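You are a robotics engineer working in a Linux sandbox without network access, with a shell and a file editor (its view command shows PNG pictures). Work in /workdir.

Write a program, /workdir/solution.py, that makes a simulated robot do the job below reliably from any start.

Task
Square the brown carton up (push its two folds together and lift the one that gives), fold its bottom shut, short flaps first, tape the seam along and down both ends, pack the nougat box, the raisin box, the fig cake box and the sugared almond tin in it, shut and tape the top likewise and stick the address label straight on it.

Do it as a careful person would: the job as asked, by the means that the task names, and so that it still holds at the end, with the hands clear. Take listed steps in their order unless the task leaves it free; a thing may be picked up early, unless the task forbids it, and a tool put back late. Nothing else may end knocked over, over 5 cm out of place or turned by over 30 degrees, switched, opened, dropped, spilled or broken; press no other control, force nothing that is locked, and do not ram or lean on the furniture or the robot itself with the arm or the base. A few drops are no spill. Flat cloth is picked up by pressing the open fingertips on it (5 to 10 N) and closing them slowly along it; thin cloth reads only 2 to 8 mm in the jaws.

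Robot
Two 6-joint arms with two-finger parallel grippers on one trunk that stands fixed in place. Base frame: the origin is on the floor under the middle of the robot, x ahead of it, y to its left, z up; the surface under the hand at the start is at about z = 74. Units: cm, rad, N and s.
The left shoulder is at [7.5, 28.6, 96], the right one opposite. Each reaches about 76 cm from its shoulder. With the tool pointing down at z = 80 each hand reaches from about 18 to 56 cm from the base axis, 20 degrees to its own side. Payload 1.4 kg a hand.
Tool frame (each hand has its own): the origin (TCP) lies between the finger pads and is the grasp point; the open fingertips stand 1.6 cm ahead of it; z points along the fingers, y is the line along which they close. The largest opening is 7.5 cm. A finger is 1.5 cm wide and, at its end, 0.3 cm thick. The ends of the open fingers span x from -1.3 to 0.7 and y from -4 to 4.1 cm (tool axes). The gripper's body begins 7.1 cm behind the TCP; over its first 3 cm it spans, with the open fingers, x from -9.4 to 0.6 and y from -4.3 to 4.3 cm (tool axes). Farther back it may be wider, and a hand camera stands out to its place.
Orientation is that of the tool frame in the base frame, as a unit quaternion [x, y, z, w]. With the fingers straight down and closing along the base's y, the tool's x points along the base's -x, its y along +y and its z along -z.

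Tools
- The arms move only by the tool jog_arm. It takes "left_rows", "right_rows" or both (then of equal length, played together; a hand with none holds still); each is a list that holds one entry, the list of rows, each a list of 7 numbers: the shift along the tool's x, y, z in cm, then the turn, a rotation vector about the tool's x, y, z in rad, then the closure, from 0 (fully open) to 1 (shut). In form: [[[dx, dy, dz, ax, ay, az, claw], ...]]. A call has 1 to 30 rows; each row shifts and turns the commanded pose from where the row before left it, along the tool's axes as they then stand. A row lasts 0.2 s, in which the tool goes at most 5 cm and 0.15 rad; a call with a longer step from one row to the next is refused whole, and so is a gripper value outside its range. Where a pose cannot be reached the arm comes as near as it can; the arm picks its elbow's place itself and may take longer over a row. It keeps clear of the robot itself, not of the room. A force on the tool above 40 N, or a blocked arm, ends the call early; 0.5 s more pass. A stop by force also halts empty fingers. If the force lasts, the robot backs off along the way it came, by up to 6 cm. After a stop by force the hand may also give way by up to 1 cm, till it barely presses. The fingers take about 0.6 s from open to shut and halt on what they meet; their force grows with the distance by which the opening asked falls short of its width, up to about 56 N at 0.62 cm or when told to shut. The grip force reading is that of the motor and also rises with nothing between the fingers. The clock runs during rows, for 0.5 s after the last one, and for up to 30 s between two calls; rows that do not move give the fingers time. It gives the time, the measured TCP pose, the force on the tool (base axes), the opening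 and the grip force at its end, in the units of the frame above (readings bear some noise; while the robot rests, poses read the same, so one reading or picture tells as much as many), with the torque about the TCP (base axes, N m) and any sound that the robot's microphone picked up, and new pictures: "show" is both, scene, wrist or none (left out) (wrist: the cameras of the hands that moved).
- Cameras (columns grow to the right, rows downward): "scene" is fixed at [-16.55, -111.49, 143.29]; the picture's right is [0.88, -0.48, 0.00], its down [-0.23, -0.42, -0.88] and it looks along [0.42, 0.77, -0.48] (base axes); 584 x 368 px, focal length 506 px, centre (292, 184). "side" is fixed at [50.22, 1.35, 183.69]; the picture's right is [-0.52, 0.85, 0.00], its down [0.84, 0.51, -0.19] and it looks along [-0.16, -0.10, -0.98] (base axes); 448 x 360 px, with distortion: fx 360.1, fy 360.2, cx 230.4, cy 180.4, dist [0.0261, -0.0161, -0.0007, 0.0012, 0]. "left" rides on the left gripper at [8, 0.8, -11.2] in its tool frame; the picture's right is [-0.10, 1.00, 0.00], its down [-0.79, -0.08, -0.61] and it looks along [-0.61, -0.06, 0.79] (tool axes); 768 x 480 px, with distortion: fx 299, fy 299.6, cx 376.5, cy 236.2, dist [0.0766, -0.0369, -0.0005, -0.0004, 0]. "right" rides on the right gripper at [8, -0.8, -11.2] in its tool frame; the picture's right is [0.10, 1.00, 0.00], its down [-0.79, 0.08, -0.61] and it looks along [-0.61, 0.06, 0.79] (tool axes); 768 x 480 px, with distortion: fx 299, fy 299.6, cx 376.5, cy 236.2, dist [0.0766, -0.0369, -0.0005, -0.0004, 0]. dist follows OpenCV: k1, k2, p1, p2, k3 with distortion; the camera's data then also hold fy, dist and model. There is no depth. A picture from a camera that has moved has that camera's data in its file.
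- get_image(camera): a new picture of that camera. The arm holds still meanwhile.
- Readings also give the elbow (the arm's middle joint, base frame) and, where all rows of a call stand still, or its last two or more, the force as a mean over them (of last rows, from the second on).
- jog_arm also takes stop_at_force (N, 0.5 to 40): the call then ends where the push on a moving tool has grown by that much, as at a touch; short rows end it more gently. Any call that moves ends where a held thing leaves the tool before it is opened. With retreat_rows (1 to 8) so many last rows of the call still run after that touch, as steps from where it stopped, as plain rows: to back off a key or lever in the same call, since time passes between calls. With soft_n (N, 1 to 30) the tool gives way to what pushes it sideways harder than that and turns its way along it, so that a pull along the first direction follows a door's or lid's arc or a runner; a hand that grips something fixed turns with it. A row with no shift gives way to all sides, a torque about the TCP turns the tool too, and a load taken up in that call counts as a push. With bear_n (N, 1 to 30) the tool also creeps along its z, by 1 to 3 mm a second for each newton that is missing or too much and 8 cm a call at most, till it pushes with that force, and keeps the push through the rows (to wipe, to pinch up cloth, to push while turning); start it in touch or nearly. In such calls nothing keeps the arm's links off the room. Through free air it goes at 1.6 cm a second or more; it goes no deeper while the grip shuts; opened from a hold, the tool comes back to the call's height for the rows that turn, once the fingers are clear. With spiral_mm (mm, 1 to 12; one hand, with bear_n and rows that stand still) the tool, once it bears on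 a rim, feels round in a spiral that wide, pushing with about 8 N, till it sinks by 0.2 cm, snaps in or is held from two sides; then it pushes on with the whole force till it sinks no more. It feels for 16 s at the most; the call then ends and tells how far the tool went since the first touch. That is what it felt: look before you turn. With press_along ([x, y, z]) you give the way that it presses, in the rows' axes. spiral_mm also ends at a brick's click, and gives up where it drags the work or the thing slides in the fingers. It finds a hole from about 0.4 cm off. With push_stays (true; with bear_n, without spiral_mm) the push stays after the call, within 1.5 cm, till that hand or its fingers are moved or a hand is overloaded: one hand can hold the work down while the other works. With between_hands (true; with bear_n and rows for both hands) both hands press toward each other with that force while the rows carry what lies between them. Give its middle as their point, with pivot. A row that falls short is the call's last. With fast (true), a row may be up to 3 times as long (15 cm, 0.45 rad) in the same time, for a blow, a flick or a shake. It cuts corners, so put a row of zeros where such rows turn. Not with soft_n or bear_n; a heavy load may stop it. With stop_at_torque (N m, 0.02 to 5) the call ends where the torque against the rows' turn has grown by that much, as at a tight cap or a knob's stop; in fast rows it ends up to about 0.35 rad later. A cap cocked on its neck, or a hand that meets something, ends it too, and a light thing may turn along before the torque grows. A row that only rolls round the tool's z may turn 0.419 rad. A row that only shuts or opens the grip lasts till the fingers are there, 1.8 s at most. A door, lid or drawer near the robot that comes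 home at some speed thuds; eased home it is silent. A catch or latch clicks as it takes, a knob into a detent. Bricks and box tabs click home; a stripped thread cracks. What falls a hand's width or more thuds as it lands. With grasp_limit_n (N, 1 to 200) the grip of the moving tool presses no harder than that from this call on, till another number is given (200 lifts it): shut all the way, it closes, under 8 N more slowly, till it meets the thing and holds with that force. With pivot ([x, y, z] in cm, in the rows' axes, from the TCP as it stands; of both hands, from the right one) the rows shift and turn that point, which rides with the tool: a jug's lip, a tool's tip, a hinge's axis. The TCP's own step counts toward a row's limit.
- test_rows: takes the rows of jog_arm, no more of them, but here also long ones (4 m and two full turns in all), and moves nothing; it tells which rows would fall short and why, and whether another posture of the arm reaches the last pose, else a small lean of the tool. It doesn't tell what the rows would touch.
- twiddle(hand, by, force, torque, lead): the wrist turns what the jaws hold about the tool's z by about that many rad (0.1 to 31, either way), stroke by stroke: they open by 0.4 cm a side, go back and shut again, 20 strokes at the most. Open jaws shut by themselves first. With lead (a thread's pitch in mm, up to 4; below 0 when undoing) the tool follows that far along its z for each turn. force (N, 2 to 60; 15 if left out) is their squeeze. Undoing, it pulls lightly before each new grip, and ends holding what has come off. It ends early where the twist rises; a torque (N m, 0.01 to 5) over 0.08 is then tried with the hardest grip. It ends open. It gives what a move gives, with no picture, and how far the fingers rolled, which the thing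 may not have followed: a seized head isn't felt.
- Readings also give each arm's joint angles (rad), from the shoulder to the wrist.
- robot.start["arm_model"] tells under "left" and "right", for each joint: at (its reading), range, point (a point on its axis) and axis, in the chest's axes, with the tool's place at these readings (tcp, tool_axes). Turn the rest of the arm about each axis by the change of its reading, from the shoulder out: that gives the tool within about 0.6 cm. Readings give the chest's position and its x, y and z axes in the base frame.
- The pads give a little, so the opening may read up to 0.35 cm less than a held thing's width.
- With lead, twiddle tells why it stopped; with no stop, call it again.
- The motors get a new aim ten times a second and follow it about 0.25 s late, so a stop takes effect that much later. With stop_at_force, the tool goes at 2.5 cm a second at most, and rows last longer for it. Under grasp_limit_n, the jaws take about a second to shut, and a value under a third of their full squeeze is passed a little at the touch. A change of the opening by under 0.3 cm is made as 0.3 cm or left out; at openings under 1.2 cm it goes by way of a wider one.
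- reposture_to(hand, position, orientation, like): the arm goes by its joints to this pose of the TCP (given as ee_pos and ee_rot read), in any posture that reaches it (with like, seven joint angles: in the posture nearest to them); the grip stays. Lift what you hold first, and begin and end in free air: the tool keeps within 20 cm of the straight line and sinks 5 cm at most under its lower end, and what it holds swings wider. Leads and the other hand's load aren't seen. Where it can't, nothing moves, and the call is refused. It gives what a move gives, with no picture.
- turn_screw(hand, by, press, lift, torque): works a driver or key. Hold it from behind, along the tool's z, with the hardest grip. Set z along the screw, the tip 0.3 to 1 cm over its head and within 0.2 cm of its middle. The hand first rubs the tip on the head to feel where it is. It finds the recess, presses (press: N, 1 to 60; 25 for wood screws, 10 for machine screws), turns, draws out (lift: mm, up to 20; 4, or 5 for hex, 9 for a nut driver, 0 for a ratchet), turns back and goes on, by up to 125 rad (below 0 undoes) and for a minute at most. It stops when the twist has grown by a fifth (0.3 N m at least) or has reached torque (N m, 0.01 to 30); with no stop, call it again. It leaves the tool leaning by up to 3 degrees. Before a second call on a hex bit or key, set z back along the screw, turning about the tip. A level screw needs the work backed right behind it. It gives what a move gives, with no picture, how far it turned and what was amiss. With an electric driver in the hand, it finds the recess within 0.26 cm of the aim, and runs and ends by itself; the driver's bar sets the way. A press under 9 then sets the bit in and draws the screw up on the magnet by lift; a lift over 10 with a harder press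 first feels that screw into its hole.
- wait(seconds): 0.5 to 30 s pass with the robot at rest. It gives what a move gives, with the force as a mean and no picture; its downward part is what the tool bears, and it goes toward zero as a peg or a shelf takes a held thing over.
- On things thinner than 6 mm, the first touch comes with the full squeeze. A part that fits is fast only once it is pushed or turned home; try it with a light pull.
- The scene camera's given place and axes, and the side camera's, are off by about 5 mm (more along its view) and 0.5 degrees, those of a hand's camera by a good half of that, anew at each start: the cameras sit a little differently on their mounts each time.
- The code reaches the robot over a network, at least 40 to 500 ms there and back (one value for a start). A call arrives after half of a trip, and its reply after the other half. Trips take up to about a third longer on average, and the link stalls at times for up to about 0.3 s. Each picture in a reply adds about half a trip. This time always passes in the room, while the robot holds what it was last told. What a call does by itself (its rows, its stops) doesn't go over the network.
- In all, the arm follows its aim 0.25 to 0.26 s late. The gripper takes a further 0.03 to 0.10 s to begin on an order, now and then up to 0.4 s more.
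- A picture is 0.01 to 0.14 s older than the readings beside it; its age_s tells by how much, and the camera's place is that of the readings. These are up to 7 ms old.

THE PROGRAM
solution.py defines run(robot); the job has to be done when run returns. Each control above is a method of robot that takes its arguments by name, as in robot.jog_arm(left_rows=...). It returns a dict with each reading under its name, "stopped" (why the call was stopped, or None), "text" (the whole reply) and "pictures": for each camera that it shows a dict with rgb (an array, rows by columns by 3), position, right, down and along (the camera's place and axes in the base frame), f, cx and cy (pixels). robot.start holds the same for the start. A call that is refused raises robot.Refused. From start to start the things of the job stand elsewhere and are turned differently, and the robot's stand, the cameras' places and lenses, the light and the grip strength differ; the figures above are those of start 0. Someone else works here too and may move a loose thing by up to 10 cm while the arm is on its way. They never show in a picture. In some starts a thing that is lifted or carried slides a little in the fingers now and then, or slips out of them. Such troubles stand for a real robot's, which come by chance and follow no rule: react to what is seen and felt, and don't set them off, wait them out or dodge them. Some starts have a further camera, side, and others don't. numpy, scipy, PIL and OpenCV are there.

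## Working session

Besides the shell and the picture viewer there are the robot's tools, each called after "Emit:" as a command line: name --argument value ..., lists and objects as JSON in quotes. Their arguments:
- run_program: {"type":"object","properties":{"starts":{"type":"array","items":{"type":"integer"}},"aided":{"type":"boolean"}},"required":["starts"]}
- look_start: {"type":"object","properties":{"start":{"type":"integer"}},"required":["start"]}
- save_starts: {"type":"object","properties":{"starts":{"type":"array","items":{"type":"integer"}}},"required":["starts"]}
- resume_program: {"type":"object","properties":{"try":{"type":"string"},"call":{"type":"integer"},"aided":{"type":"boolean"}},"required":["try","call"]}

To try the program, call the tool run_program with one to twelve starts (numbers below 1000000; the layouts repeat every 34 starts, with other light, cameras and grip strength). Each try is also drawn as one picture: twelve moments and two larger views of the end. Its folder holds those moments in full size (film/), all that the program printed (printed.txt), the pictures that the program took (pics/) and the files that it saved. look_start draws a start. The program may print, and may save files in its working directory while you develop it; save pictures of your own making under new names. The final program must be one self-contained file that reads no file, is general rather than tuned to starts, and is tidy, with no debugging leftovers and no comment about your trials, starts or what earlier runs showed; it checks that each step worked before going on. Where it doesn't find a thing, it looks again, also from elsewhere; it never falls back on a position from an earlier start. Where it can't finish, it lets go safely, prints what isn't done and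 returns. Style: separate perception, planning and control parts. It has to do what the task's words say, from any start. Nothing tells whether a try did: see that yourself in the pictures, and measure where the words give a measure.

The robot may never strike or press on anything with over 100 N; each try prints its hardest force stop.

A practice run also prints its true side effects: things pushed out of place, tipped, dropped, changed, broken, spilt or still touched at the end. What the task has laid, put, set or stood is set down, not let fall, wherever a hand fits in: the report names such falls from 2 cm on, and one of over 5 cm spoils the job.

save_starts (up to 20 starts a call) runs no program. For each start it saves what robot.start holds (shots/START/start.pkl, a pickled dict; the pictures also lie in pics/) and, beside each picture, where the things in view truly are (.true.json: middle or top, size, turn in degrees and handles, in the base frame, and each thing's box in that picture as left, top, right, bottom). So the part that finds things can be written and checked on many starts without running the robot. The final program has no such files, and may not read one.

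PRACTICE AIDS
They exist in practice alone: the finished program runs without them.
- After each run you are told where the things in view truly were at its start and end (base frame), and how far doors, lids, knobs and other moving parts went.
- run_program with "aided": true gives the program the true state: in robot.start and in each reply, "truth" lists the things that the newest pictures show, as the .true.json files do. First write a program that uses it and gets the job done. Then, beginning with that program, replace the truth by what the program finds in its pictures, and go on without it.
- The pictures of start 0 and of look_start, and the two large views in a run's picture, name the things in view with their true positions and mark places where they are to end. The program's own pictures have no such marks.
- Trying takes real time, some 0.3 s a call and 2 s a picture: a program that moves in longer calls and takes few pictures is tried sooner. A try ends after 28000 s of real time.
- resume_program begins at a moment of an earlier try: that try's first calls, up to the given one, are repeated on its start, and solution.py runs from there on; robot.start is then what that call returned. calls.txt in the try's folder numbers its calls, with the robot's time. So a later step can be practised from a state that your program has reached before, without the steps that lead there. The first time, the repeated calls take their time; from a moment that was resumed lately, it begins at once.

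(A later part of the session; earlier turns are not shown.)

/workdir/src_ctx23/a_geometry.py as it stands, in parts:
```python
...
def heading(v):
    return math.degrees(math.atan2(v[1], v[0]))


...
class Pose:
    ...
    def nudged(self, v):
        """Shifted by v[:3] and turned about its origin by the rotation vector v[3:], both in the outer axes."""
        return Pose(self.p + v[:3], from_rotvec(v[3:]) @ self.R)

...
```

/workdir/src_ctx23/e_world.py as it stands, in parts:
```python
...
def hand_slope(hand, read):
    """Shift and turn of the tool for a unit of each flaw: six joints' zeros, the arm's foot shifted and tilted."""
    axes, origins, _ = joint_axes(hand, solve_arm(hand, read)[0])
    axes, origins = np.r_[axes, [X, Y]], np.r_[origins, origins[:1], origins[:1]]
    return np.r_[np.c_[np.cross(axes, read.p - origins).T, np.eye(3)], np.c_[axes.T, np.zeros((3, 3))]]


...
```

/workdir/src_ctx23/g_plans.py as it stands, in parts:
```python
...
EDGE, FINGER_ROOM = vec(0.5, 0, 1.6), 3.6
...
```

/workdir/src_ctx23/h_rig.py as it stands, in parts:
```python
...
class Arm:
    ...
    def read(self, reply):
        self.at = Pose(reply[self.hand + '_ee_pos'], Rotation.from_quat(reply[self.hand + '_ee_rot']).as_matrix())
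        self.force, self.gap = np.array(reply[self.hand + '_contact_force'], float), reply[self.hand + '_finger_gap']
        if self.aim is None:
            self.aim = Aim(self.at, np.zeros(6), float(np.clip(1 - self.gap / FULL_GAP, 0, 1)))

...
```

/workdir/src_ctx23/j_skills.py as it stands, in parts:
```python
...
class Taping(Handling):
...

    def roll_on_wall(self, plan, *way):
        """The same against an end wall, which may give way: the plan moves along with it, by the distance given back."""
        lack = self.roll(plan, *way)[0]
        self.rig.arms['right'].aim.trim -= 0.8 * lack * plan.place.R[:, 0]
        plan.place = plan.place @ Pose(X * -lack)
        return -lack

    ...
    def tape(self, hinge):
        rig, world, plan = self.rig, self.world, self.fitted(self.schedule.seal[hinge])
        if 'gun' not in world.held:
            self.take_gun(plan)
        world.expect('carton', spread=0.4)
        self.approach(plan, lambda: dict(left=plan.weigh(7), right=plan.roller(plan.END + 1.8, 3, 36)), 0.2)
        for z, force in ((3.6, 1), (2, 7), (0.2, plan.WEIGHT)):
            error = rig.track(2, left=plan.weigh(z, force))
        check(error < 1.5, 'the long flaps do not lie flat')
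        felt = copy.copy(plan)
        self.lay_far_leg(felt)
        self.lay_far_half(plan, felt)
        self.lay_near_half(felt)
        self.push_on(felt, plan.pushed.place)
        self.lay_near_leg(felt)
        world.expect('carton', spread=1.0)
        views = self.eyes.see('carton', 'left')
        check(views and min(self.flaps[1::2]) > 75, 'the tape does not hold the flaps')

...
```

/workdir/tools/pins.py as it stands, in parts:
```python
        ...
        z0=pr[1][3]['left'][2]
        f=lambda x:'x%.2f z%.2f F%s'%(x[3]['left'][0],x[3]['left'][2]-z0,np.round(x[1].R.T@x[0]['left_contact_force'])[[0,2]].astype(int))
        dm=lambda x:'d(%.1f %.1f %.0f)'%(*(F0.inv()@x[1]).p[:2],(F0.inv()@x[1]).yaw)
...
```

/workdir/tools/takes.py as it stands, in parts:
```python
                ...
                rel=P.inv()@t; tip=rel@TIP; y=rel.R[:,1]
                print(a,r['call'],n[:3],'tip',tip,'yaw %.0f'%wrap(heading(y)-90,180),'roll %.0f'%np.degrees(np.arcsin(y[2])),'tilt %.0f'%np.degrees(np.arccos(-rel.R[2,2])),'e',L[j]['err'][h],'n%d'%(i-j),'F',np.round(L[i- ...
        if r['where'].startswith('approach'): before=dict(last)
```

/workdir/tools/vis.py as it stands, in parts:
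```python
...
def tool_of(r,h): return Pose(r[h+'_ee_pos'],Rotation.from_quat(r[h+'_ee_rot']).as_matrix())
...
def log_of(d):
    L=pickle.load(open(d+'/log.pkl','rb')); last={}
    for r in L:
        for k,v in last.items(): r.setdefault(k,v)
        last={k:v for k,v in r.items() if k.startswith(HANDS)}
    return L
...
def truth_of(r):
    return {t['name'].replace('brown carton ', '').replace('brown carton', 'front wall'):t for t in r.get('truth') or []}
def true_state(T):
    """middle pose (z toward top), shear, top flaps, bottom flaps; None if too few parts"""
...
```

```bash
cd /workdir; cat tools/tape.py | head -20; python3 tools/tape.py 123_32 515 604 | cut -c1-170
```

```text
# tape.py run a b: roller against the true carton
exec(open('/workdir/tools/vis.py').read())
d=rundir(*sys.argv[1].split('_')); L=log_of(d); S=pickle.load(open(d+'/states.pkl','rb')); np.set_printoptions(precision=1)
F=sorted(glob.glob(d+'/fit*.pkl')); Ws=[(int(f[-7:-4]),_unflat(pickle.load(open(f,'rb')))[0]) for f in F]; Ws=[(c,w) for c,w in Ws if 'gun' in w.held]
for r in L:
    if int(sys.argv[2])<=r['call']<=int(sys.argv[3]) and r['name']!='get_image' and Ws:
        W=min(Ws,key=lambda cw:abs(cw[0]-r['call']))[1]
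        T=truth_of(r); st=true_state(T); tl=lambda h:(lambda t:t.nudged(hand_slope(h,t)@r['flaws'][h]))(tool_of(r,h))
        G=tl('right')@W.place('gun')@GUN_ROLLER; o='%d %s'%(r['call'],[w for w in r['where'].split() if not w.startswith('roll')][0].split(':')[0][-9:])
        if st:
            M=st[0]; up=M.R[2,2]>0; K=Pose(M.p,M.R if up else M.R@rot(X,180)); K=K if K.R[0,0]>0 else K.spun(180)
            o+=' c%s y%.0f tip%.1f roller%s'%(M.p[:2],K.yaw,math.degrees(math.asin(K.R[2,0])),K.inv()@G.p-Z*5.0)+' fl%s'%(st[2] if up else st[3])[1::2].round()
        else: o+=' abs%s'%G.p
        if 'red tape gun' in T: o+=' gun%s'%(T['red tape gun']['centre']-G@vec(-13.6,4.8,0))
        print((o+' s%.0f F%s l%.1f %s'%(math.degrees(math.asin(G.R[0,0])),np.round(r['right_contact_force']).astype(int),(tl('left')@EDGE)[2]-74,r.get('heard') or '')).replace('[ ','[').replace('  ',' ').replace('. ',' '))
519 approach c[46 -13.7] y-6 tip-0.1 roller[14.4 -0.2 2.7] fl[50 53.] gun[-0.3 -0.1 -0.1] s36 F[0 0 -4] l23.6 
520 approach c[46 -13.7] y-6 tip-0.1 roller[14.6 -0.2 3.1] fl[50 53.] gun[-0.3 -0.2 0 ] s36 F[-1 -1 -4] l24.1 
521 approach c[46 -13.7] y-6 tip-0.1 roller[14.6 -0.1 3.1] fl[50 53.] gun[-0.2 -0.2 0 ] s36 F[-1 0 -5] l24.1 
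522 tape c[46 -13.7] y-5 tip-0.1 roller[14.5 -0.1 3.2] fl[55 54.] gun[-0.2 -0.2 -0 ] s36 F[0 0 -5] l20.9 
523 tape c[46 -13.7] y-5 tip-0.1 roller[14.6 -0.1 3.2] fl[79 76.] gun[-0.2 -0.1 -0 ] s37 F[0 0 -4] l18.4 
524 tape c[46 -13.7] y-5 tip-0.1 roller[14.6 -0.1 3.2] fl[79 76.] gun[-0.2 -0.1 -0 ] s37 F[0 -1 -5] l18.4 
525 tape c[46 -13.7] y-5 tip-0.1 roller[14.6 -0.1 3.2] fl[90 89.] gun[-0.2 -0.1 0 ] s37 F[0 0 -4] l17.2 
526 y_far_leg c[46 -13.7] y-5 tip-0.1 roller[14.7 -0  1 ] fl[90 89.] gun[-0.3 0  0.1] s29 F[-2 0 -5] l17.3 
527 y_far_leg c[46 -13.8] y-6 tip-0.1 roller[14.7 -0.2 -4.5] fl[90 89.] gun[-0.3 0.1 0.1] s18 F[-2 1 -6] l17.3 
528 lay_leg c[46 -13.8] y-6 tip-0.1 roller[13.8 0.1 -5.2] fl[90 89.] gun[-0.3 0.1 -0 ] s11 F[-3 0 -4] l17.3 
529 lay_leg c[45.4 -13.7] y-5 tip0.1 roller[12.6 0.2 -5.7] fl[90 89.] gun[0 -0.3 0.1] s10 F[0 1 -4] l17.3 
530 lay_leg c[45.3 -13.7] y-5 tip0.5 roller[12.6 0.2 -5.6] fl[90 89.] gun[0 -0.2 0 ] s10 F[7 -1 -4] l17.3 
531 lay_leg c[44.1 -13.6] y-5 tip-0.2 roller[12.7 0.2 -3.5] fl[90 89.] gun[-0.1 -0.4 -0.1] s11 F[5 -1 -4] l17.3 
532 lay_leg c[43.8 -13.6] y-5 tip1.1 roller[12.6 0.1 -1.7] fl[90 90.] gun[-0.2 -0.4 -0 ] s19 F[6 -2 -4] l17.3 
533 lay_leg c[44.1 -13.6] y-5 tip-0.1 roller[13.5 0.1 -1.2] fl[90 89.] gun[-0.2 -0.3 0 ] s19 F[-2 0 -5] l17.3 
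534 lay_leg c[44.1 -13.6] y-5 tip-0.1 roller[13.5 0.1 -5.1] fl[90 89.] gun[-0.2 -0.1 0 ] s10 F[-4 0 -5] l17.3 
535 lay_leg c[41.2 -13.3] y-6 tip-0.0 roller[12.5 0.6 -5.7] fl[90 89.] gun[-0.1 -0.5 -0.1] s4 F[6 -2 -4] l17.3 
536 lay_leg c[38.6 -13.1] y-5 tip0.0 roller[12.5 0.5 -5.4] fl[90 89.] gun[-0.1 -0.5 -0 ] s4 F[6 -1 -4] l17.3 
537 lay_leg c[38.5 -13.1] y-5 tip0.4 roller[12.6 0.2 -3.3] fl[90 89.] gun[-0.1 -0.4 -0 ] s13 F[6 -1 -4] l17.3 rip
538 lay_leg c[38.4 -13.1] y-5 tip0.8 roller[12.6 0.4 -1.4] fl[90 89.] gun[-0.2 -0.4 -0 ] s19 F[6 -2 -4] l17.3 
539 y_far_leg c[38.6 -13.1] y-5 tip0.0 roller[12.7 0.2 0.3] fl[90 89.] gun[-0.3 -0.4 -0 ] s28 F[0 -1 -4] l17.3 
544 y_far_leg c[38.6 -13.1] y-5 tip0.0 roller[12.3 0.9 1 ] fl[90 89.] gun[-0.3 -0.4 0 ] s32 F[1 0 -3] l17.3 
545 y_far_leg c[38.6 -13.1] y-5 tip0.0 roller[9.2 1.4 1.9] fl[90 89.] gun[-0.3 -0.3 0.1] s32 F[1 1 -3] l17.3 
546 y_far_leg c[38.6 -13.1] y-5 tip0.0 roller[9.3 1.2 1.8] fl[90 89.] gun[-0.4 -0.1 0.1] s32 F[-1 1 -3] l17.3 
547 lay_seam c[38.6 -13.1] y-5 tip0.0 roller[9.7 1.3 1.5] fl[90 90.] gun[-0.4 -0.2 0.3] s29 F[-1 1 1] l17.3 snap, rip
548 lay_seam c[38.6 -13.1] y-5 tip0.0 roller[10  1.2 1.5] fl[90 90.] gun[-0.4 -0  0.4] s22 F[-1 0 3] l17.3 
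549 lay_seam c[38.6 -13.1] y-5 tip0.0 roller[10.2 1.3 1.5] fl[90 90.] gun[-0.4 -0  0.4] s15 F[-1 0 4] l17.3 
550 back_off c[38.6 -13.1] y-5 tip0.0 roller[10.2 1.3 1.5] fl[90 90.] gun[-0.4 -0.1 0.4] s15 F[-1 0 5] l17.5 
551 back_off c[38.6 -13.1] y-5 tip0.0 roller[10.2 1.3 1.5] fl[90 90.] gun[-0.4 -0.1 0.4] s15 F[-2 1 5] l17.5 
552 back_off c[38.5 -13.2] y-5 tip-0.1 roller[10.2 0.7 1.7] fl[90 90.] gun[-0.3 0.1 0.2] s15 F[-1 0 5] l23.4 
553 back_off c[38.5 -13.1] y-5 tip-0.1 roller[10.6 1  3 ] fl[82 82.] gun[-0.3 0.1 -0.1] s17 F[-2 1 -2] l23.4 
554 back_off c[38.5 -13.1] y-5 tip-0.1 roller[10.7 1  3 ] fl[82 82.] gun[-0.3 0.1 -0 ] s17 F[-3 0 -2] l23.5 
555 back_off c[38.5 -13.2] y-5 tip-0.1 roller[11.5 1.2 3.8] fl[75 75.] gun[-0.3 0.1 -0.1] s19 F[0 0 -2] l23.5 
556 seek c[37.9 -13.2] y-6 tip0.1 roller[12.2 1.6 3.7] fl[52 53.] gun[-0.3 0.1 -0.1] s19 F[0 0 -5] l26.9 rip
560 approach c[37.9 -13.3] y-6 tip0.1 roller[14.3 0  2.9] fl[52 53.] gun[-0.1 -0.1 -0.2] s35 F[2 -1 -3] l26.8 
561 approach c[37.8 -13.2] y-6 tip-0.1 roller[14.2 0  2.9] fl[52 53.] gun[-0.2 -0.2 -0.1] s35 F[1 0 -4] l24.3 
566 approach c[37.8 -13.2] y-6 tip-0.1 roller[14.3 0.1 3 ] fl[52 53.] gun[-0.2 -0.1 -0.1] s36 F[-2 1 -4] l24.2 
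567 approach c[37.8 -13.2] y-6 tip-0.1 roller[14.3 0.2 3 ] fl[52 53.] gun[-0.1 -0.1 -0.1] s36 F[0 1 -5] l23.7 
568 approach c[37.8 -13.2] y-6 tip-0.1 roller[14.3 0.2 3.1] fl[52 53.] gun[-0.2 -0.1 -0.1] s36 F[-2 0 -5] l23.8 
569 tape c[37.8 -13.3] y-7 tip-0.1 roller[14.4 0.2 3 ] fl[56 56.] gun[-0.2 -0.1 -0 ] s36 F[-3 -1 -5] l20.8 
570 tape c[36.7 -13.2] y-7 tip4.6 roller[16  0.4 1.6] fl[75 76.] gun[-0.2 -0.1 -0.1] s36 F[-1 1 -4] l18.3 
571 tape c[36.7 -13.2] y-7 tip5.1 roller[16.2 0.3 1.4] fl[75 76.] gun[-0.2 -0.1 -0.1] s36 F[-2 0 -4] l18.3 
572 tape c[36.5 -13.1] y-6 tip5.8 roller[16.4 0.3 1.2] fl[88 90.] gun[-0.2 -0.1 -0.1] s36 F[-2 0 -4] l17.0 
573 tape c[36.6 -13.1] y-6 tip5.7 roller[16.3 0.2 1.3] fl[88 90.] gun[-0.2 -0.1 -0.1] s36 F[-1 -1 -4] l17.0 
574 y_far_leg c[36.6 -13.1] y-6 tip5.5 roller[16.3 0.4 -0.8] fl[88 90.] gun[-0.2 0.1 -0 ] s28 F[-1 0 -5] l17.0 
575 y_far_leg c[36.6 -13.1] y-6 tip5.5 roller[15.8 0.3 -6.2] fl[88 90.] gun[-0.2 0.1 -0.1] s18 F[-1 0 -4] l17.0 
576 lay_leg c[36.6 -13.1] y-6 tip5.5 roller[14.7 0.1 -7.1] fl[88 90.] gun[-0.3 0  0 ] s10 F[-2 0 -4] l17.0 
577 lay_leg c[36.6 -13.1] y-6 tip5.5 roller[12.7 0.4 -6.7] fl[88 90.] gun[-0.2 -0.2 -0.1] s8 F[5 -1 -2] l17.0 
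578 lay_leg c[36.6 -13.1] y-6 tip5.5 roller[12.6 0.4 -6.7] fl[88 90.] gun[-0.2 -0.3 -0 ] s10 F[6 -1 -3] l17.0 
579 lay_leg c[36.6 -13.1] y-6 tip5.8 roller[12.7 0.2 -4.8] fl[88 90.] gun[-0.2 -0.3 -0 ] s12 F[6 -1 -4] l17.0 
580 lay_leg c[36.5 -13.1] y-6 tip5.9 roller[12.6 0.3 -2.9] fl[88 90.] gun[-0.1 -0.3 -0.1] s19 F[5 0 -3] l17.0 rip
581 y_far_leg c[36.5 -13.1] y-6 tip5.9 roller[13.1 0.1 -1.2] fl[88 90.] gun[-0.3 -0.2 -0 ] s28 F[3 -1 -3] l17.0 
586 y_far_leg c[36.5 -13.1] y-6 tip5.8 roller[13.1 1 -0.5] fl[88 90.] gun[-0.2 -0.3 -0.1] s32 F[2 0 -4] l17.1 
587 y_far_leg c[36.5 -13.1] y-6 tip5.8 roller[11.6 1.3 1.3] fl[88 90.] gun[-0.2 -0.2 0 ] s35 F[3 -1 -2] l17.1 
588 y_far_leg c[36.5 -13.1] y-6 tip5.8 roller[11.6 1.2 1.3] fl[88 90.] gun[-0.2 -0.2 0.1] s37 F[4 -1 -2] l17.0 
589 lay_seam c[36.7 -13.1] y-6 tip5.0 roller[11.5 1.1 0.7] fl[88 90.] gun[-0.2 -0.2 0.3] s37 F[2 0 3] l17.1 rip
590 lay_seam c[36.7 -13.1] y-6 tip4.8 roller[11.7 1.2 1.3] fl[88 90.] gun[-0.3 -0.1 0 ] s31 F[0 1 -4] l17.1 
591 lay_seam c[36.7 -13.1] y-6 tip4.9 roller[10.1 1.3 2 ] fl[88 90.] gun[-0.3 -0.2 0 ] s31 F[1 0 -2] l17.1 
592 lay_seam c[36.8 -13.1] y-6 tip4.5 roller[9.3 1.8 1.9] fl[88 90.] gun[-0.3 -0.1 0.1] s30 F[1 -1 -1] l17.1 
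593 lay_seam c[37.8 -13.1] y-6 tip-0.2 roller[8.1 1.4 1.6] fl[90 90.] gun[-0.3 0.2 0.2] s31 F[-2 0 5] l17.3 
594 lay_seam c[37.8 -13.4] y-6 tip-0.1 roller[7.2 0.8 1.5] fl[90 90.] gun[-0.2 0.2 0.3] s25 F[-1 1 4] l17.3 rip
595 lay_seam c[37.8 -13.4] y-6 tip-0.0 roller[3.4 0.5 1.6] fl[90 90.] gun[-0.2 0.2 0.2] s20 F[1 1 6] l17.3 rip
596 _far_half c[37.8 -13.3] y-6 tip-0.2 roller[3.2 0.5 1.6] fl[90 90.] gun[-0.2 0.2 0.2] s19 F[1 1 4] l21.6 
601 lay_seam c[37.6 -13.3] y-6 tip0.8 roller[-2  0.2 1.6] fl[90 90.] gun[-0.1 -0  0.1] s29 F[2 -2 5] l21.5 rip, rip
602 lay_seam c[33.6 -13.1] y-6 tip19.1 roller[-2.7 0.9 1.4] fl[90 90.] gun[-0.3 0  0.3] s36 F[-2 -1 5] l21.5 
603 lay_seam c[28.9 -13.2] y-8 tip41.3 roller[-1.7 0.7 1.6] fl[90 90.] gun[-0.4 0  0.1] s30 F[-2 0 0] l21.5 
604 back_off c[28.8 -13.2] y-8 tip41.4 roller[-1.7 0.7 1.6] fl[90 90.] gun[-0.4 0  0 ] s29 F[-2 -1 1] l21.6 
```

```bash
cd /workdir; sed -n '/^class Folding/,/^class Toppling/p' src/g_plans.py; sed -n '/^class Peeling/,/^def goods_grip/p' src/g_plans.py; cat > tools/farleg.py <<'E'
# farleg.py RUN...: each far leg: tries, slide of the carton, left hand's force
exec(open('/workdir/tools/vis.py').read())
np.set_printoptions(precision=1)
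for d in [d for a in sys.argv[1:] for d in sorted(glob.glob('/workdir/runs/%s_start*'%a))]:
    if not os.path.exists(d+'/log.pkl'): continue
    L=log_of(d); i=0
    while i<len(L):
        if 'lay_far_leg' in L[i]['where'] and L[i]['name']=='jog_arm':
            j=i
            while j<len(L) and ('lay_far_leg' in L[j]['where'] or 'lay_leg' in L[j]['where'] or 'watch' in L[j]['where']): j+=1
            seg=[r for r in L[i:j] if r['name']=='jog_arm']; st=[true_state(truth_of(r)) for r in seg]
            xs=[s[0].p[0] for s in st if s]; up=[s for s in st if s][0][0].R[2,2]>0
            walls=[r for r in seg if 'roll_on_wall' in r['where']]
            rip=[k for k,r in enumerate(walls) if 'rip' in str(r.get('heard') or '')]
            print(d[-11:].replace('start',''),'top' if up else 'bot',L[i]['call'],'x0 %.1f slide %.1f'%(xs[0],xs[0]-xs[-1]),'n',len(walls),'rip',rip,'Fr',[round(r['right_contact_force'][0]) for r in walls],'Fl',np.round(walls[0]['left_contact_force']).astype(int),np.round(walls[-1]['left_contact_force']).astype(int))
            i=j
        i+=1
E
python3 tools/farleg.py 121 123 2>&1 | cut -c1-150
```

```text
class Folding(Plan):
    """Stances on the upper flaps, whose hinges are at the given height. Flaps 0 to 3 are those at +x, +y, -x and -y."""
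    BENT = 24

    @property
    def across(self):
        return self.place.spun(-90)

    def long_pinch(self, flap, angle, lead=0.0, up=0.0):
        """The right hand's pinch on the end of a long flap that is bent in so far."""
        side = flap - 2
        tilt = 75 if flap == 3 and self.hinge == BOTTOM_UP else 68
        hinge = self.across @ Pose((LONG_WALL * side, -8.9 if flap == 3 else -7.8, self.hinge), rot(Y, -angle * side))
        return hinge @ tip_at((0, 0, 4.3 + up), rot(Y, -lead * side) @ down(90, tilt))

    def leaving(self, flap):
        """The way of the opened fingers off a long flap that has sprung back."""
        return [self.long_pinch(flap, 41, 0, 1.5).ahead(-2), self.long_pinch(flap, 40, 0, 4.5).ahead(-3.6)]

    def pair(self, frame, half, hinge, x, orientations, angle, force, out, up):
        """Both hands' open jaws on the backs of the flaps at the frame's left and right, which are folded so far.
        The fingers' ends roll from one corner to the other, since slipping would drag the carton."""
        (c, s), rolled = cos_sin(angle), 1.5 * ramp(angle, 30, 60)
        own, radius = vec(rolled - 1, 0, 1.6), 6.4 - rolled
        point = lambda side: (x, side * (half + out - radius * s + 0.2 * c), hinge + up + radius * c + 0.2 * s)
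        force = force * ramp(angle, 25, 50)
        return {hand: Push(frame @ tip_at(point(side), R, own), frame.R @ vec(0, -side * c, -s) * force, own)
                for hand, side, R in zip(HANDS, (1, -1), orientations)}


class Tucking(Folding):
    """With the carton across: the short flaps are creased and folded, and the near long flap is bent over them."""
    FREE = dict(crease_tilt=(36, 6), left_lean=(22, 7), right_lean=(3, 7), left_tilt=(36, 5), hold_lean=(10, 6))
    creasers = {0: 'left', 2: 'left'}

    def short_pinch(self, flap, angle, back=0.0):
        side = 1 - flap
        hinge = self.across @ Pose((1.8, SHORT_WALL * side, self.hinge - HINGE_DROP), rot(X, angle * side))
        return (hinge @ tip_at((0, 0, 4.8), down(0, self.crease_tilt))).ahead(-back)

    def shorts(self, angle, force=0.0, out=0.0, up=0.0):
        orientations = rot(Y, -self.left_lean) @ down(-90, self.left_tilt), rot(Y, -self.right_lean) @ down(90, 45)
        return self.pair(self.across, SHORT_WALL, self.hinge - HINGE_DROP, 0, orientations, angle, force, out, up)

    def hold(self, x, y, z, lean=0.0):
        """The left fingers' slanted edge laid over both short flaps."""
        return self.across @ tip_at((x, y, self.hinge + z), rot(Y, -self.hold_lean - lean) @ rot(X, -44) @ down(90), vec(-1, 0, 1.6))

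    def stances(self):
        return [*({hand: self.short_pinch(flap, *at)} for flap, hand in self.creasers.items() for at in ((0, 5.8), (0, 0), (52, 0))),
                self.shorts(22, 0, 4.5, 1), self.shorts(55, 3.1), self.shorts(120, 3.1),
                dict(left=self.hold(2.5, 14, 5, 15), right=self.long_pinch(1, 0)), dict(left=self.hold(3, -6, 4.5)),
                dict(left=Push(self.hold(3.2, -6, -1.2), -2.5 * Z), right=self.long_pinch(1, 38, 2)),
                *(dict(right=self.long_pinch(*at).ahead(-back)) for at, back in (((1, 0), 6.5), ((1, 70, 2), 0), ((3, 0, 6), 6.5), ((3, 0), 0)))]


def gun_grip(tilt, along):
    """The right hand's pose on the gun's handle, from the roller."""
    c, s = cos_sin(tilt)
    return Pose((along, HANDLE_Y, -0.4), aim(vec(s, 0, -c), vec(-1, 0, -1)))


class Sealing(Folding):
    """With the carton lengthwise: the second long flap is bent, both are folded and held, and the tape is rolled on."""
    FREE = dict(lean=(20, 6), weigh_tilt=(48, 3), weigh_x=(-6.5, 0.6), weigh_yaw=(-14, 6), grip_tilt=(30, 6), grip_along=(-18.6, 1.0),
                shift=(7, 3), side_lean=(40, 5))
    ROLLER, HALFWAY, WEIGHT, APART = 1.25, 3.0, 15.0, 4.6
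    END = SHORT_WALL + BOARD / 2 + ROLLER
    GUN_BALLS = np.array([(0, 0, 1.5, 1.7), (0, 0, -1.5, 1.7), (-4, 2, 0, 3.5), (-10.1, 5.7, 0, 6.2), (-20, 3, 0, 2), (-26.5, 3, 0, 2.3)])
    held = None

    @property
    def grip(self):
        return self.held or gun_grip(self.grip_tilt, self.grip_along)

    def follow(self, world):
        super().follow(world)
        self.held = (world.place('gun') @ GUN_ROLLER).inv() if 'gun' in world.held else None

    @property
    def pushed(self):
        return self.at(self.place @ Pose(X * self.shift))

    @property
    def leg(self):
        """How far the roller goes down an end wall; the top's tape keeps to the wall's upper half."""
        return 4.3 if self.hinge == TOP_UP else 5.3

    @property
    def drag(self):
        """What it takes to slide the carton, which is packed once its top is up."""
        return 2.8 if self.hinge == TOP_UP else 0.6

    def longs(self, angle, force=0.0, out=0.0, up=0.0):
        orientations = [rot(Y, -self.lean) @ down(-90 * side, 47) for side in (1, -1)]
        return self.pair(self.place, LONG_WALL, self.hinge, -2, orientations, angle, force, out, up)

    def weigh(self, z, force=0.0, back=0.0, aside=0.0):
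        """The left hand's open jaws astride the seam, near its near end."""
        pose = self.place @ tip_at((self.weigh_x - back, aside, self.hinge + z), down(self.weigh_yaw, self.weigh_tilt), EDGE)
        return Push(pose, -Z * force, EDGE)

    def release(self):
        return [self.weigh(1), self.weigh(2.5, 0, 2.5), self.weigh(4, 0, 3, 13)]

    def side_hold(self, z, force=0.0):
        """The left fingertips' outer side, which grips well, on the lid beside the tape; it also pulls against the roller."""
        R, own = rot(Z, -74) @ rot(Y, -self.side_lean) @ down(90), vec(-0.25, 0.3, 1.6)
        return Push(self.place @ tip_at((-4.5, 4.4, self.hinge + z), R, own), self.place.R @ vec(-0.2, 0, -1) * force, own)

    def roller(self, x, z, slope, ahead=0.0, press=0.0):
        """The right hand with the gun's roller over the seam, z above the lid, and the handle so far from upright."""
        c, s = cos_sin(slope)
        frame = Pose((x, 0, self.hinge + 0.2 + z), np.column_stack([(s, 0, -c), (c, 0, s), -Y]))
        return Push(self.place @ frame @ self.grip, self.place.R @ vec(ahead, 0, -press), self.grip.inv().p)

    def gun_fetches(self, place):
        """Plans for taking the gun from the place, and from ever nearer ones at which it points more away from the arm."""
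        outward = unit((place.p - ARM_BASE['right']) * (1, 1, 0))
        turn = wrap(heading(outward) - place.yaw)
        return (Fetching(place.shifted(-outward * by).spun(np.clip(turn, -4 * by, 4 * by)), thing='gun', hand='right',
                         grip=GUN_ROLLER @ self.grip) for by in (0, 2, 3, 4, 5, 6, 8, 10))

    def gun_load(self):
        return np.c_[self.grip.inv() @ self.GUN_BALLS[:, :3], self.GUN_BALLS[:, 3]]

    def stances(self):
        end, pushed, weigh = self.END, self.pushed, self.weigh(0.2, self.WEIGHT)
        hold, slid, halfway = pushed.side_hold(0.2, self.WEIGHT), self.at(self.place @ Pose(X * -0.4)), self.roller(self.HALFWAY, self.ROLLER, 17, 0, 6)
        return [dict(right=self.long_pinch(3, 0)), dict(right=self.long_pinch(3, 70, 2)), dict(right=self.leaving(3)[-1]),
                self.longs(22, 0, 4.5, 1), self.longs(60, 6), self.longs(84, 6), dict(left=self.weigh(7)),
                dict(left=weigh, right=self.roller(end + 1.0, -self.leg, 10)),
                dict(left=weigh, right=self.roller(end, -self.leg, 10, -4.5)), dict(left=weigh, right=self.roller(end - 2.7, self.ROLLER, 33, 0, 4)),
                *(dict(left=pose, right=halfway) for pose in (weigh, *self.release()[:2])),
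                dict(left=self.release()[2], right=slid.roller(2 - end, self.ROLLER, 42, 0, 5)),
                dict(right=slid.roller(-end - 0.5, -1.6, 43)), dict(left=hold, right=pushed.roller(-end - 1, -2, 55)),
                dict(left=hold, right=pushed.roller(-end, -self.leg, 55, 6)), dict(left=hold, right=pushed.roller(-end - 3.8, -self.leg, 35)),
                *self.sequel(pushed.place @ Pose(X * 1.0)).first_stances()]

    def footprints(self):
        return [footprint(self.place), footprint(self.pushed.place @ Pose(X * 1.5))]

    def obstacles(self, world):
        return world.blocks('carton', 'gun', *GOODS)

    def wants(self, world):
        balls = hand_balls(FULL_GAP)
        centres = GUN_ROLLER @ self.grip @ balls[:, :3]
        off_reel = (gun_blocks(Pose())[0].distance(centres) - balls[:, 3]).min() if not self.held else 1
        return np.r_[super().wants(world), shortfall(centres[-1, 2], 3.6, 0.3), shortfall(off_reel, 0.3, 0.15)]


class Toppling(Plan):
class Peeling(Plan):
    """The left hand pinches the end of the label that sticks out of the feeder, and lifts it off."""
    FREE = dict(tilt=(68, 6), yaw=(0, 8), back=(1.0, 0.25))
    thing = 'feeder'

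    def pinch(self, back=0.0, up=0.0):
        return self.place @ label_pinch(1.6 - LABEL[0] / 2 - back, FEEDER_HEIGHT + up, self.yaw, self.roll, self.tilt)

    def way(self):
        return [self.pinch(back * self.back, up) for back, up in ((0.6, 1), (2.1, 3.5), (4.1, 7.5), (7.1, 11.5))]

    def stances(self):
        return [dict(left=pose) for pose in (self.pinch(5.5, 1), self.pinch(), *self.way())]

    def obstacles(self, world):
        return world.blocks('feeder')

    def footprints(self):
        return []


class Labelling(Plan):
    """The left hand lays the label on the shut carton's left flap; the right fingers pin it and sweep it flat."""
    FREE = dict(sweep_yaw=(55, 10))
    SPOT = Pose((0, 3.0, TOP_UP + 0.25))
    yaw, roll = 0.0, 90

    def lay(self, x, z):
        return self.place @ self.SPOT @ label_pinch(x, z, self.yaw, self.roll)

    def sweep(self, x, z, force=0.0, aside=0.0):
        return Push(self.place @ self.SPOT @ tip_at((x, -aside, z), down(self.sweep_yaw, 42), EDGE), -Z * force, EDGE)

    def stances(self):
        return [dict(left=self.lay(-2.6, 8), right=self.sweep(4, 4, 0, 9)), dict(left=self.lay(-4.3, 0.9), right=self.sweep(3.5, 0, 5)),
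                dict(left=self.lay(-9.9, 3.5), right=self.sweep(0, 0, 5)), dict(right=self.sweep(-5, 0, 5))]

    first_stances = stances


def goods_grip(ware, along, tilt):
121_12 bot 395 x0 44.8 slide -0.0 n 4 rip [3] Fr [5, 7, 5, 6] Fl [-3  3 11] [-3  3 11]
121_13 bot 457 x0 44.2 slide 0.1 n 4 rip [2, 3] Fr [6, 3, 6, 6] Fl [ 0  0 12] [ 0  0 13]
121_13 top 899 x0 47.2 slide -0.0 n 4 rip [0, 2, 3] Fr [6, 4, 8, 7] Fl [ 1  0 10] [ 0  0 10]
121_15 bot 385 x0 42.6 slide 0.0 n 4 rip [2, 3] Fr [1, 1, 4, 7] Fl [-1  2 10] [-3  2 10]
121_15 top 889 x0 45.7 slide -0.0 n 4 rip [0, 2, 3] Fr [7, 2, 2, 5] Fl [-1 -1  9] [0 0 9]
121_17 bot 421 x0 42.7 slide 0.0 n 4 rip [2, 3] Fr [5, 5, 7, 6] Fl [ 0  1 11] [-2  1 12]
121_17 top 925 x0 46.2 slide -0.0 n 4 rip [0, 2, 3] Fr [3, 0, 6, 6] Fl [-2  2 12] [-3  3 10]
121_18 bot 513 x0 46.4 slide 0.0 n 4 rip [2, 3] Fr [5, 5, 4, 4] Fl [-2  2  9] [-3  2 11]
121_18 top 965 x0 47.2 slide -0.0 n 4 rip [0, 1, 2, 3] Fr [4, 2, 5, 7] Fl [-3  4 12] [-3  2 12]
121_21 bot 686 x0 44.6 slide 0.2 n 4 rip [2] Fr [6, 1, 6, 6] Fl [ 0 -1 10] [ 0  0 12]
121_21 top 1186 x0 48.1 slide -0.0 n 4 rip [0, 2, 3] Fr [6, 1, 7, 6] Fl [ 1  0 10] [ 0  0 10]
121_22 bot 414 x0 44.2 slide 0.1 n 4 rip [2, 3] Fr [10, 9, 7, 7] Fl [ 1  0 12] [-1  0 11]
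121_22 top 909 x0 46.7 slide -0.0 n 4 rip [0, 2, 3] Fr [9, 4, 5, 5] Fl [-2  3 10] [-2  4 10]
121_39 bot 375 x0 43.4 slide 0.1 n 4 rip [2] Fr [0, 4, 5, 6] Fl [ 1  0 12] [-1  0 13]
121_39 top 840 x0 47.1 slide -0.0 n 4 rip [0, 1, 2, 3] Fr [9, 2, 7, 7] Fl [-4  3 11] [-4  4 11]
121_45 bot 348 x0 46.1 slide 0.0 n 4 rip [2, 3] Fr [7, 7, 6, 6] Fl [-3  3 10] [-3  2 10]
121_45 top 819 x0 46.9 slide 0.0 n 4 rip [0, 3] Fr [-1, 5, 6, 5] Fl [-1  2  9] [-3  3 10]
121_61 bot 495 x0 42.8 slide 0.9 n 4 rip [3] Fr [6, 10, 5, 5] Fl [ 0  0 12] [ 0  0 11]
121_61 top 989 x0 46.0 slide 0.0 n 4 rip [0, 2, 3] Fr [5, 6, 5, 6] Fl [-2  1  9] [-2  2 10]
23_102 bot 364 x0 43.2 slide -0.0 n 4 rip [2, 3] Fr [6, 7, 7, 7] Fl [-3  3 11] [-3  2 11]
23_102 top 800 x0 46.4 slide -0.0 n 4 rip [0] Fr [2, 0, 4, 5] Fl [-3  3 10] [-3  2 11]
23_110 bot 350 x0 45.2 slide 0.0 n 4 rip [2] Fr [2, 7, 7, 5] Fl [-3  2 11] [-2  2 11]
23_110 top 819 x0 48.2 slide -0.0 n 4 rip [0, 2, 3] Fr [7, 2, 4, 8] Fl [-4  2 11] [-3  2 10]
123_25 bot 450 x0 45.1 slide 0.0 n 4 rip [2, 3] Fr [7, 7, 7, 6] Fl [ 0  0 12] [-1  0 12]
123_28 bot 460 x0 46.0 slide 0.9 n 4 rip [2, 3] Fr [5, 6, 7, 6] Fl [ 1  0 11] [-1  1 11]
123_28 top 970 x0 46.7 slide -0.0 n 4 rip [0, 2, 3] Fr [5, 9, 7, 7] Fl [-3  4 10] [-1  2 11]
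123_29 bot 356 x0 42.6 slide 0.0 n 4 rip [2, 3] Fr [6, 6, 5, 6] Fl [ 0  0 11] [ 0  0 12]
123_29 top 822 x0 47.0 slide 0.0 n 4 rip [1, 2, 3] Fr [6, 8, 5, 5] Fl [-1 -1 10] [ 0 -1  9]
123_30 bot 411 x0 44.5 slide 0.6 n 4 rip [2, 3] Fr [8, 6, 7, 4] Fl [ 0  0 12] [-1  0 10]
123_30 top 881 x0 47.9 slide -0.0 n 4 rip [0, 1, 2, 3] Fr [8, 7, 7, 7] Fl [-4  2 11] [-1  2 10]
123_31 bot 379 x0 43.6 slide 0.0 n 4 rip [2, 3] Fr [4, 0, 4, 6] Fl [-2  2 10] [-2  3 11]
123_31 top 830 x0 46.8 slide 0.0 n 4 rip [0, 2, 3] Fr [7, 8, 5, 7] Fl [-1  2  9] [-1  1  9]
123_32 bot 526 x0 46.0 slide 7.4 n 8 rip [6] Fr [0, 7, 5, 6, 6, 6, 6, 6] Fl [0 0 9] [ 0  0 11]
123_32 bot 574 x0 36.6 slide 0.1 n 4 rip [3] Fr [5, 6, 6, 5] Fl [-5  1 12] [-5  1 12]
123_41 bot 461 x0 46.0 slide 0.0 n 4 rip [2, 3] Fr [6, 5, 6, 8] Fl [-4  2 11] [-3  3 10]
123_55 bot 393 x0 45.0 slide 0.0 n 4 rip [2, 3] Fr [7, 7, 4, 6] Fl [-3  3 11] [-3  3 11]
123_55 top 934 x0 47.8 slide -0.0 n 4 rip [0, 2] Fr [6, 2, 8, 3] Fl [-3  4 11] [-2  4 11]
123_72 bot 464 x0 42.9 slide 0.2 n 4 rip [2, 3] Fr [6, 6, 5, 6] Fl [ 0  0 12] [ 0  1 13]
123_72 top 896 x0 46.5 slide 0.0 n 4 rip [0, 2, 3] Fr [4, 7, 7, 5] Fl [-2  4 12] [-4  4 12]
123_87 bot 402 x0 44.8 slide 0.0 n 4 rip [2, 3] Fr [5, 8, 7, 6] Fl [-2  3 11] [-2  2 12]
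```

```bash
cd /workdir; grep -n "EDGE =\|EDGE,\|JOINT_STIFFNESS =" src/b_arms.py src/a_geometry.py
```

```text
src/b_arms.py:10:JOINT_STIFFNESS = vec(80, 80, 80, 10, 10, 10) * 100
```

```bash
cd /workdir; cat > /tmp/a.py <<'E'
exec(open('/workdir/tools/vis.py').read())
np.set_printoptions(precision=1)
for d in [d for a in ('121','123') for d in sorted(glob.glob('/workdir/runs/%s_start*'%a))]:
    L=log_of(d); W=[r for r in L if 'roll_on_wall' in r['where'] and 'lay_far_leg' in r['where'] or (r['where'].count('lay_leg') and 'roll_on_wall' in r['where'])]
    if not W: continue
    r=W[0]; t=tool_of(r,'left'); t=t.nudged(hand_slope('left',t)@r['flaws']['left'])
    st=true_state(truth_of(r)); st2=true_state(truth_of(W[3]))
    print(d[-11:].replace('start',''),'slide %.1f'%(st[0].p[0]-st2[0].p[0]),'tilt %.0f'%np.degrees(np.arccos(-t.R[2,2])),'roll %.1f'%np.degrees(np.arcsin(t.R[2,1])),'yaw %.0f'%heading(t.R[:,2]),'edge',t@EDGE-st[0].p,'g%.1f'%r['left_finger_gap'],np.round(r['left_contact_force']),r['left_torque'],st[3][1::2])
E
python3 /tmp/a.py
```

```text
121_12 slide 0.0 tilt 45 roll 2.3 yaw -13 edge [-7.   0.5  4.8] g6.0 [-3.  3. 11.] [-0.11, -0.04, 0.02] [90.3 87.4]
121_13 slide 0.3 tilt 46 roll 1.7 yaw -15 edge [-6.6  0.5  4.9] g6.0 [ 0. -0. 12.] [-0.05, -0.05, -0.01] [90.2 88.1]
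121_15 slide 0.0 tilt 45 roll 2.7 yaw -15 edge [-6.9  0.3  4.7] g6.0 [-1.  2. 10.] [-0.07, -0.02, 0.05] [90.3 86.3]
121_17 slide 0.1 tilt 45 roll 1.9 yaw -15 edge [-6.3  0.3  4.9] g6.0 [ 0.  1. 11.] [-0.02, -0.02, 0.02] [90.3 87.8]
121_18 slide 0.0 tilt 46 roll 2.0 yaw -23 edge [-6.5  1.6  5. ] g6.0 [-2.  2.  9.] [-0.09, -0.03, 0.12] [90.1 86.8]
121_21 slide 0.2 tilt 46 roll 1.6 yaw -14 edge [-6.9  0.6  4.9] g6.0 [ 0. -1. 10.] [-0.05, -0.03, -0.04] [90.3 88.1]
121_22 slide 0.1 tilt 46 roll 2.0 yaw -15 edge [-6.7  0.5  4.9] g6.0 [ 1.  0. 12.] [-0.08, -0.02, -0.05] [90.3 88.1]
121_39 slide 0.3 tilt 46 roll 1.5 yaw -13 edge [-6.3 -0.1  4.8] g6.0 [ 1.  0. 12.] [-0.08, -0.03, -0.02] [90.3 88.4]
121_45 slide 0.0 tilt 44 roll 2.3 yaw -20 edge [-7.1  1.2  4.8] g6.0 [-3.  3. 10.] [-0.06, -0.02, 0.01] [90.3 87.3]
121_61 slide 0.8 tilt 46 roll 1.6 yaw -14 edge [-6.4 -0.4  4.9] g6.0 [-0.  0. 12.] [-0.01, -0.04, -0.05] [90.3 88. ]
23_102 slide 0.0 tilt 45 roll 3.0 yaw -12 edge [-6.8  0.6  4.8] g5.9 [-3.  3. 11.] [-0.1, -0.06, 0.05] [90.3 86.1]
23_110 slide 0.0 tilt 45 roll 2.6 yaw -14 edge [-7.3  0.1  4.8] g6.0 [-3.  2. 11.] [-0.06, -0.02, 0.02] [90.3 85.6]
123_25 slide 0.0 tilt 46 roll 1.6 yaw -13 edge [-6.8  0.5  5. ] g6.0 [-0.  0. 12.] [-0.09, -0.07, 0.0] [90.2 88.6]
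123_28 slide 0.8 tilt 46 roll 1.5 yaw -18 edge [-6.2  0.4  4.8] g6.0 [ 1.  0. 11.] [-0.04, 0.01, -0.03] [90.  87.7]
123_29 slide 0.2 tilt 47 roll 1.1 yaw -11 edge [-6.8 -0.6  4.8] g6.0 [-0.  0. 11.] [-0.09, -0.06, 0.01] [90.3 88.8]
123_30 slide 0.6 tilt 46 roll 1.4 yaw -12 edge [-6.6  0.   4.8] g6.0 [ 0. -0. 12.] [-0.05, -0.05, 0.03] [90.2 88.9]
123_31 slide 0.0 tilt 45 roll 3.2 yaw -11 edge [-7.1  0.3  4.7] g6.0 [-2.  2. 10.] [-0.07, 0.02, 0.01] [90.3 85.5]
123_32 slide 1.6 tilt 46 roll 1.0 yaw -19 edge [-6.   1.2  4.9] g6.0 [0. 0. 9.] [-0.05, -0.03, 0.0] [90.  88.7]
123_41 slide 0.0 tilt 44 roll 1.8 yaw -19 edge [-7.   1.4  4.9] g6.0 [-4.  2. 11.] [-0.12, -0.05, 0.01] [90.3 88.3]
123_55 slide 0.0 tilt 44 roll 3.7 yaw -12 edge [-7.   0.9  4.8] g6.0 [-3.  3. 11.] [-0.09, -0.02, 0.03] [90.3 85. ]
123_72 slide 0.5 tilt 46 roll 1.0 yaw -15 edge [-6.6  0.1  4.8] g6.0 [-0. -0. 12.] [-0.09, -0.01, -0.02] [90.3 89.1]
123_87 slide 0.0 tilt 45 roll 1.9 yaw -15 edge [-6.8  0.9  4.8] g6.0 [-2.  3. 11.] [-0.14, -0.01, 0.06] [90.3 88.1]
```

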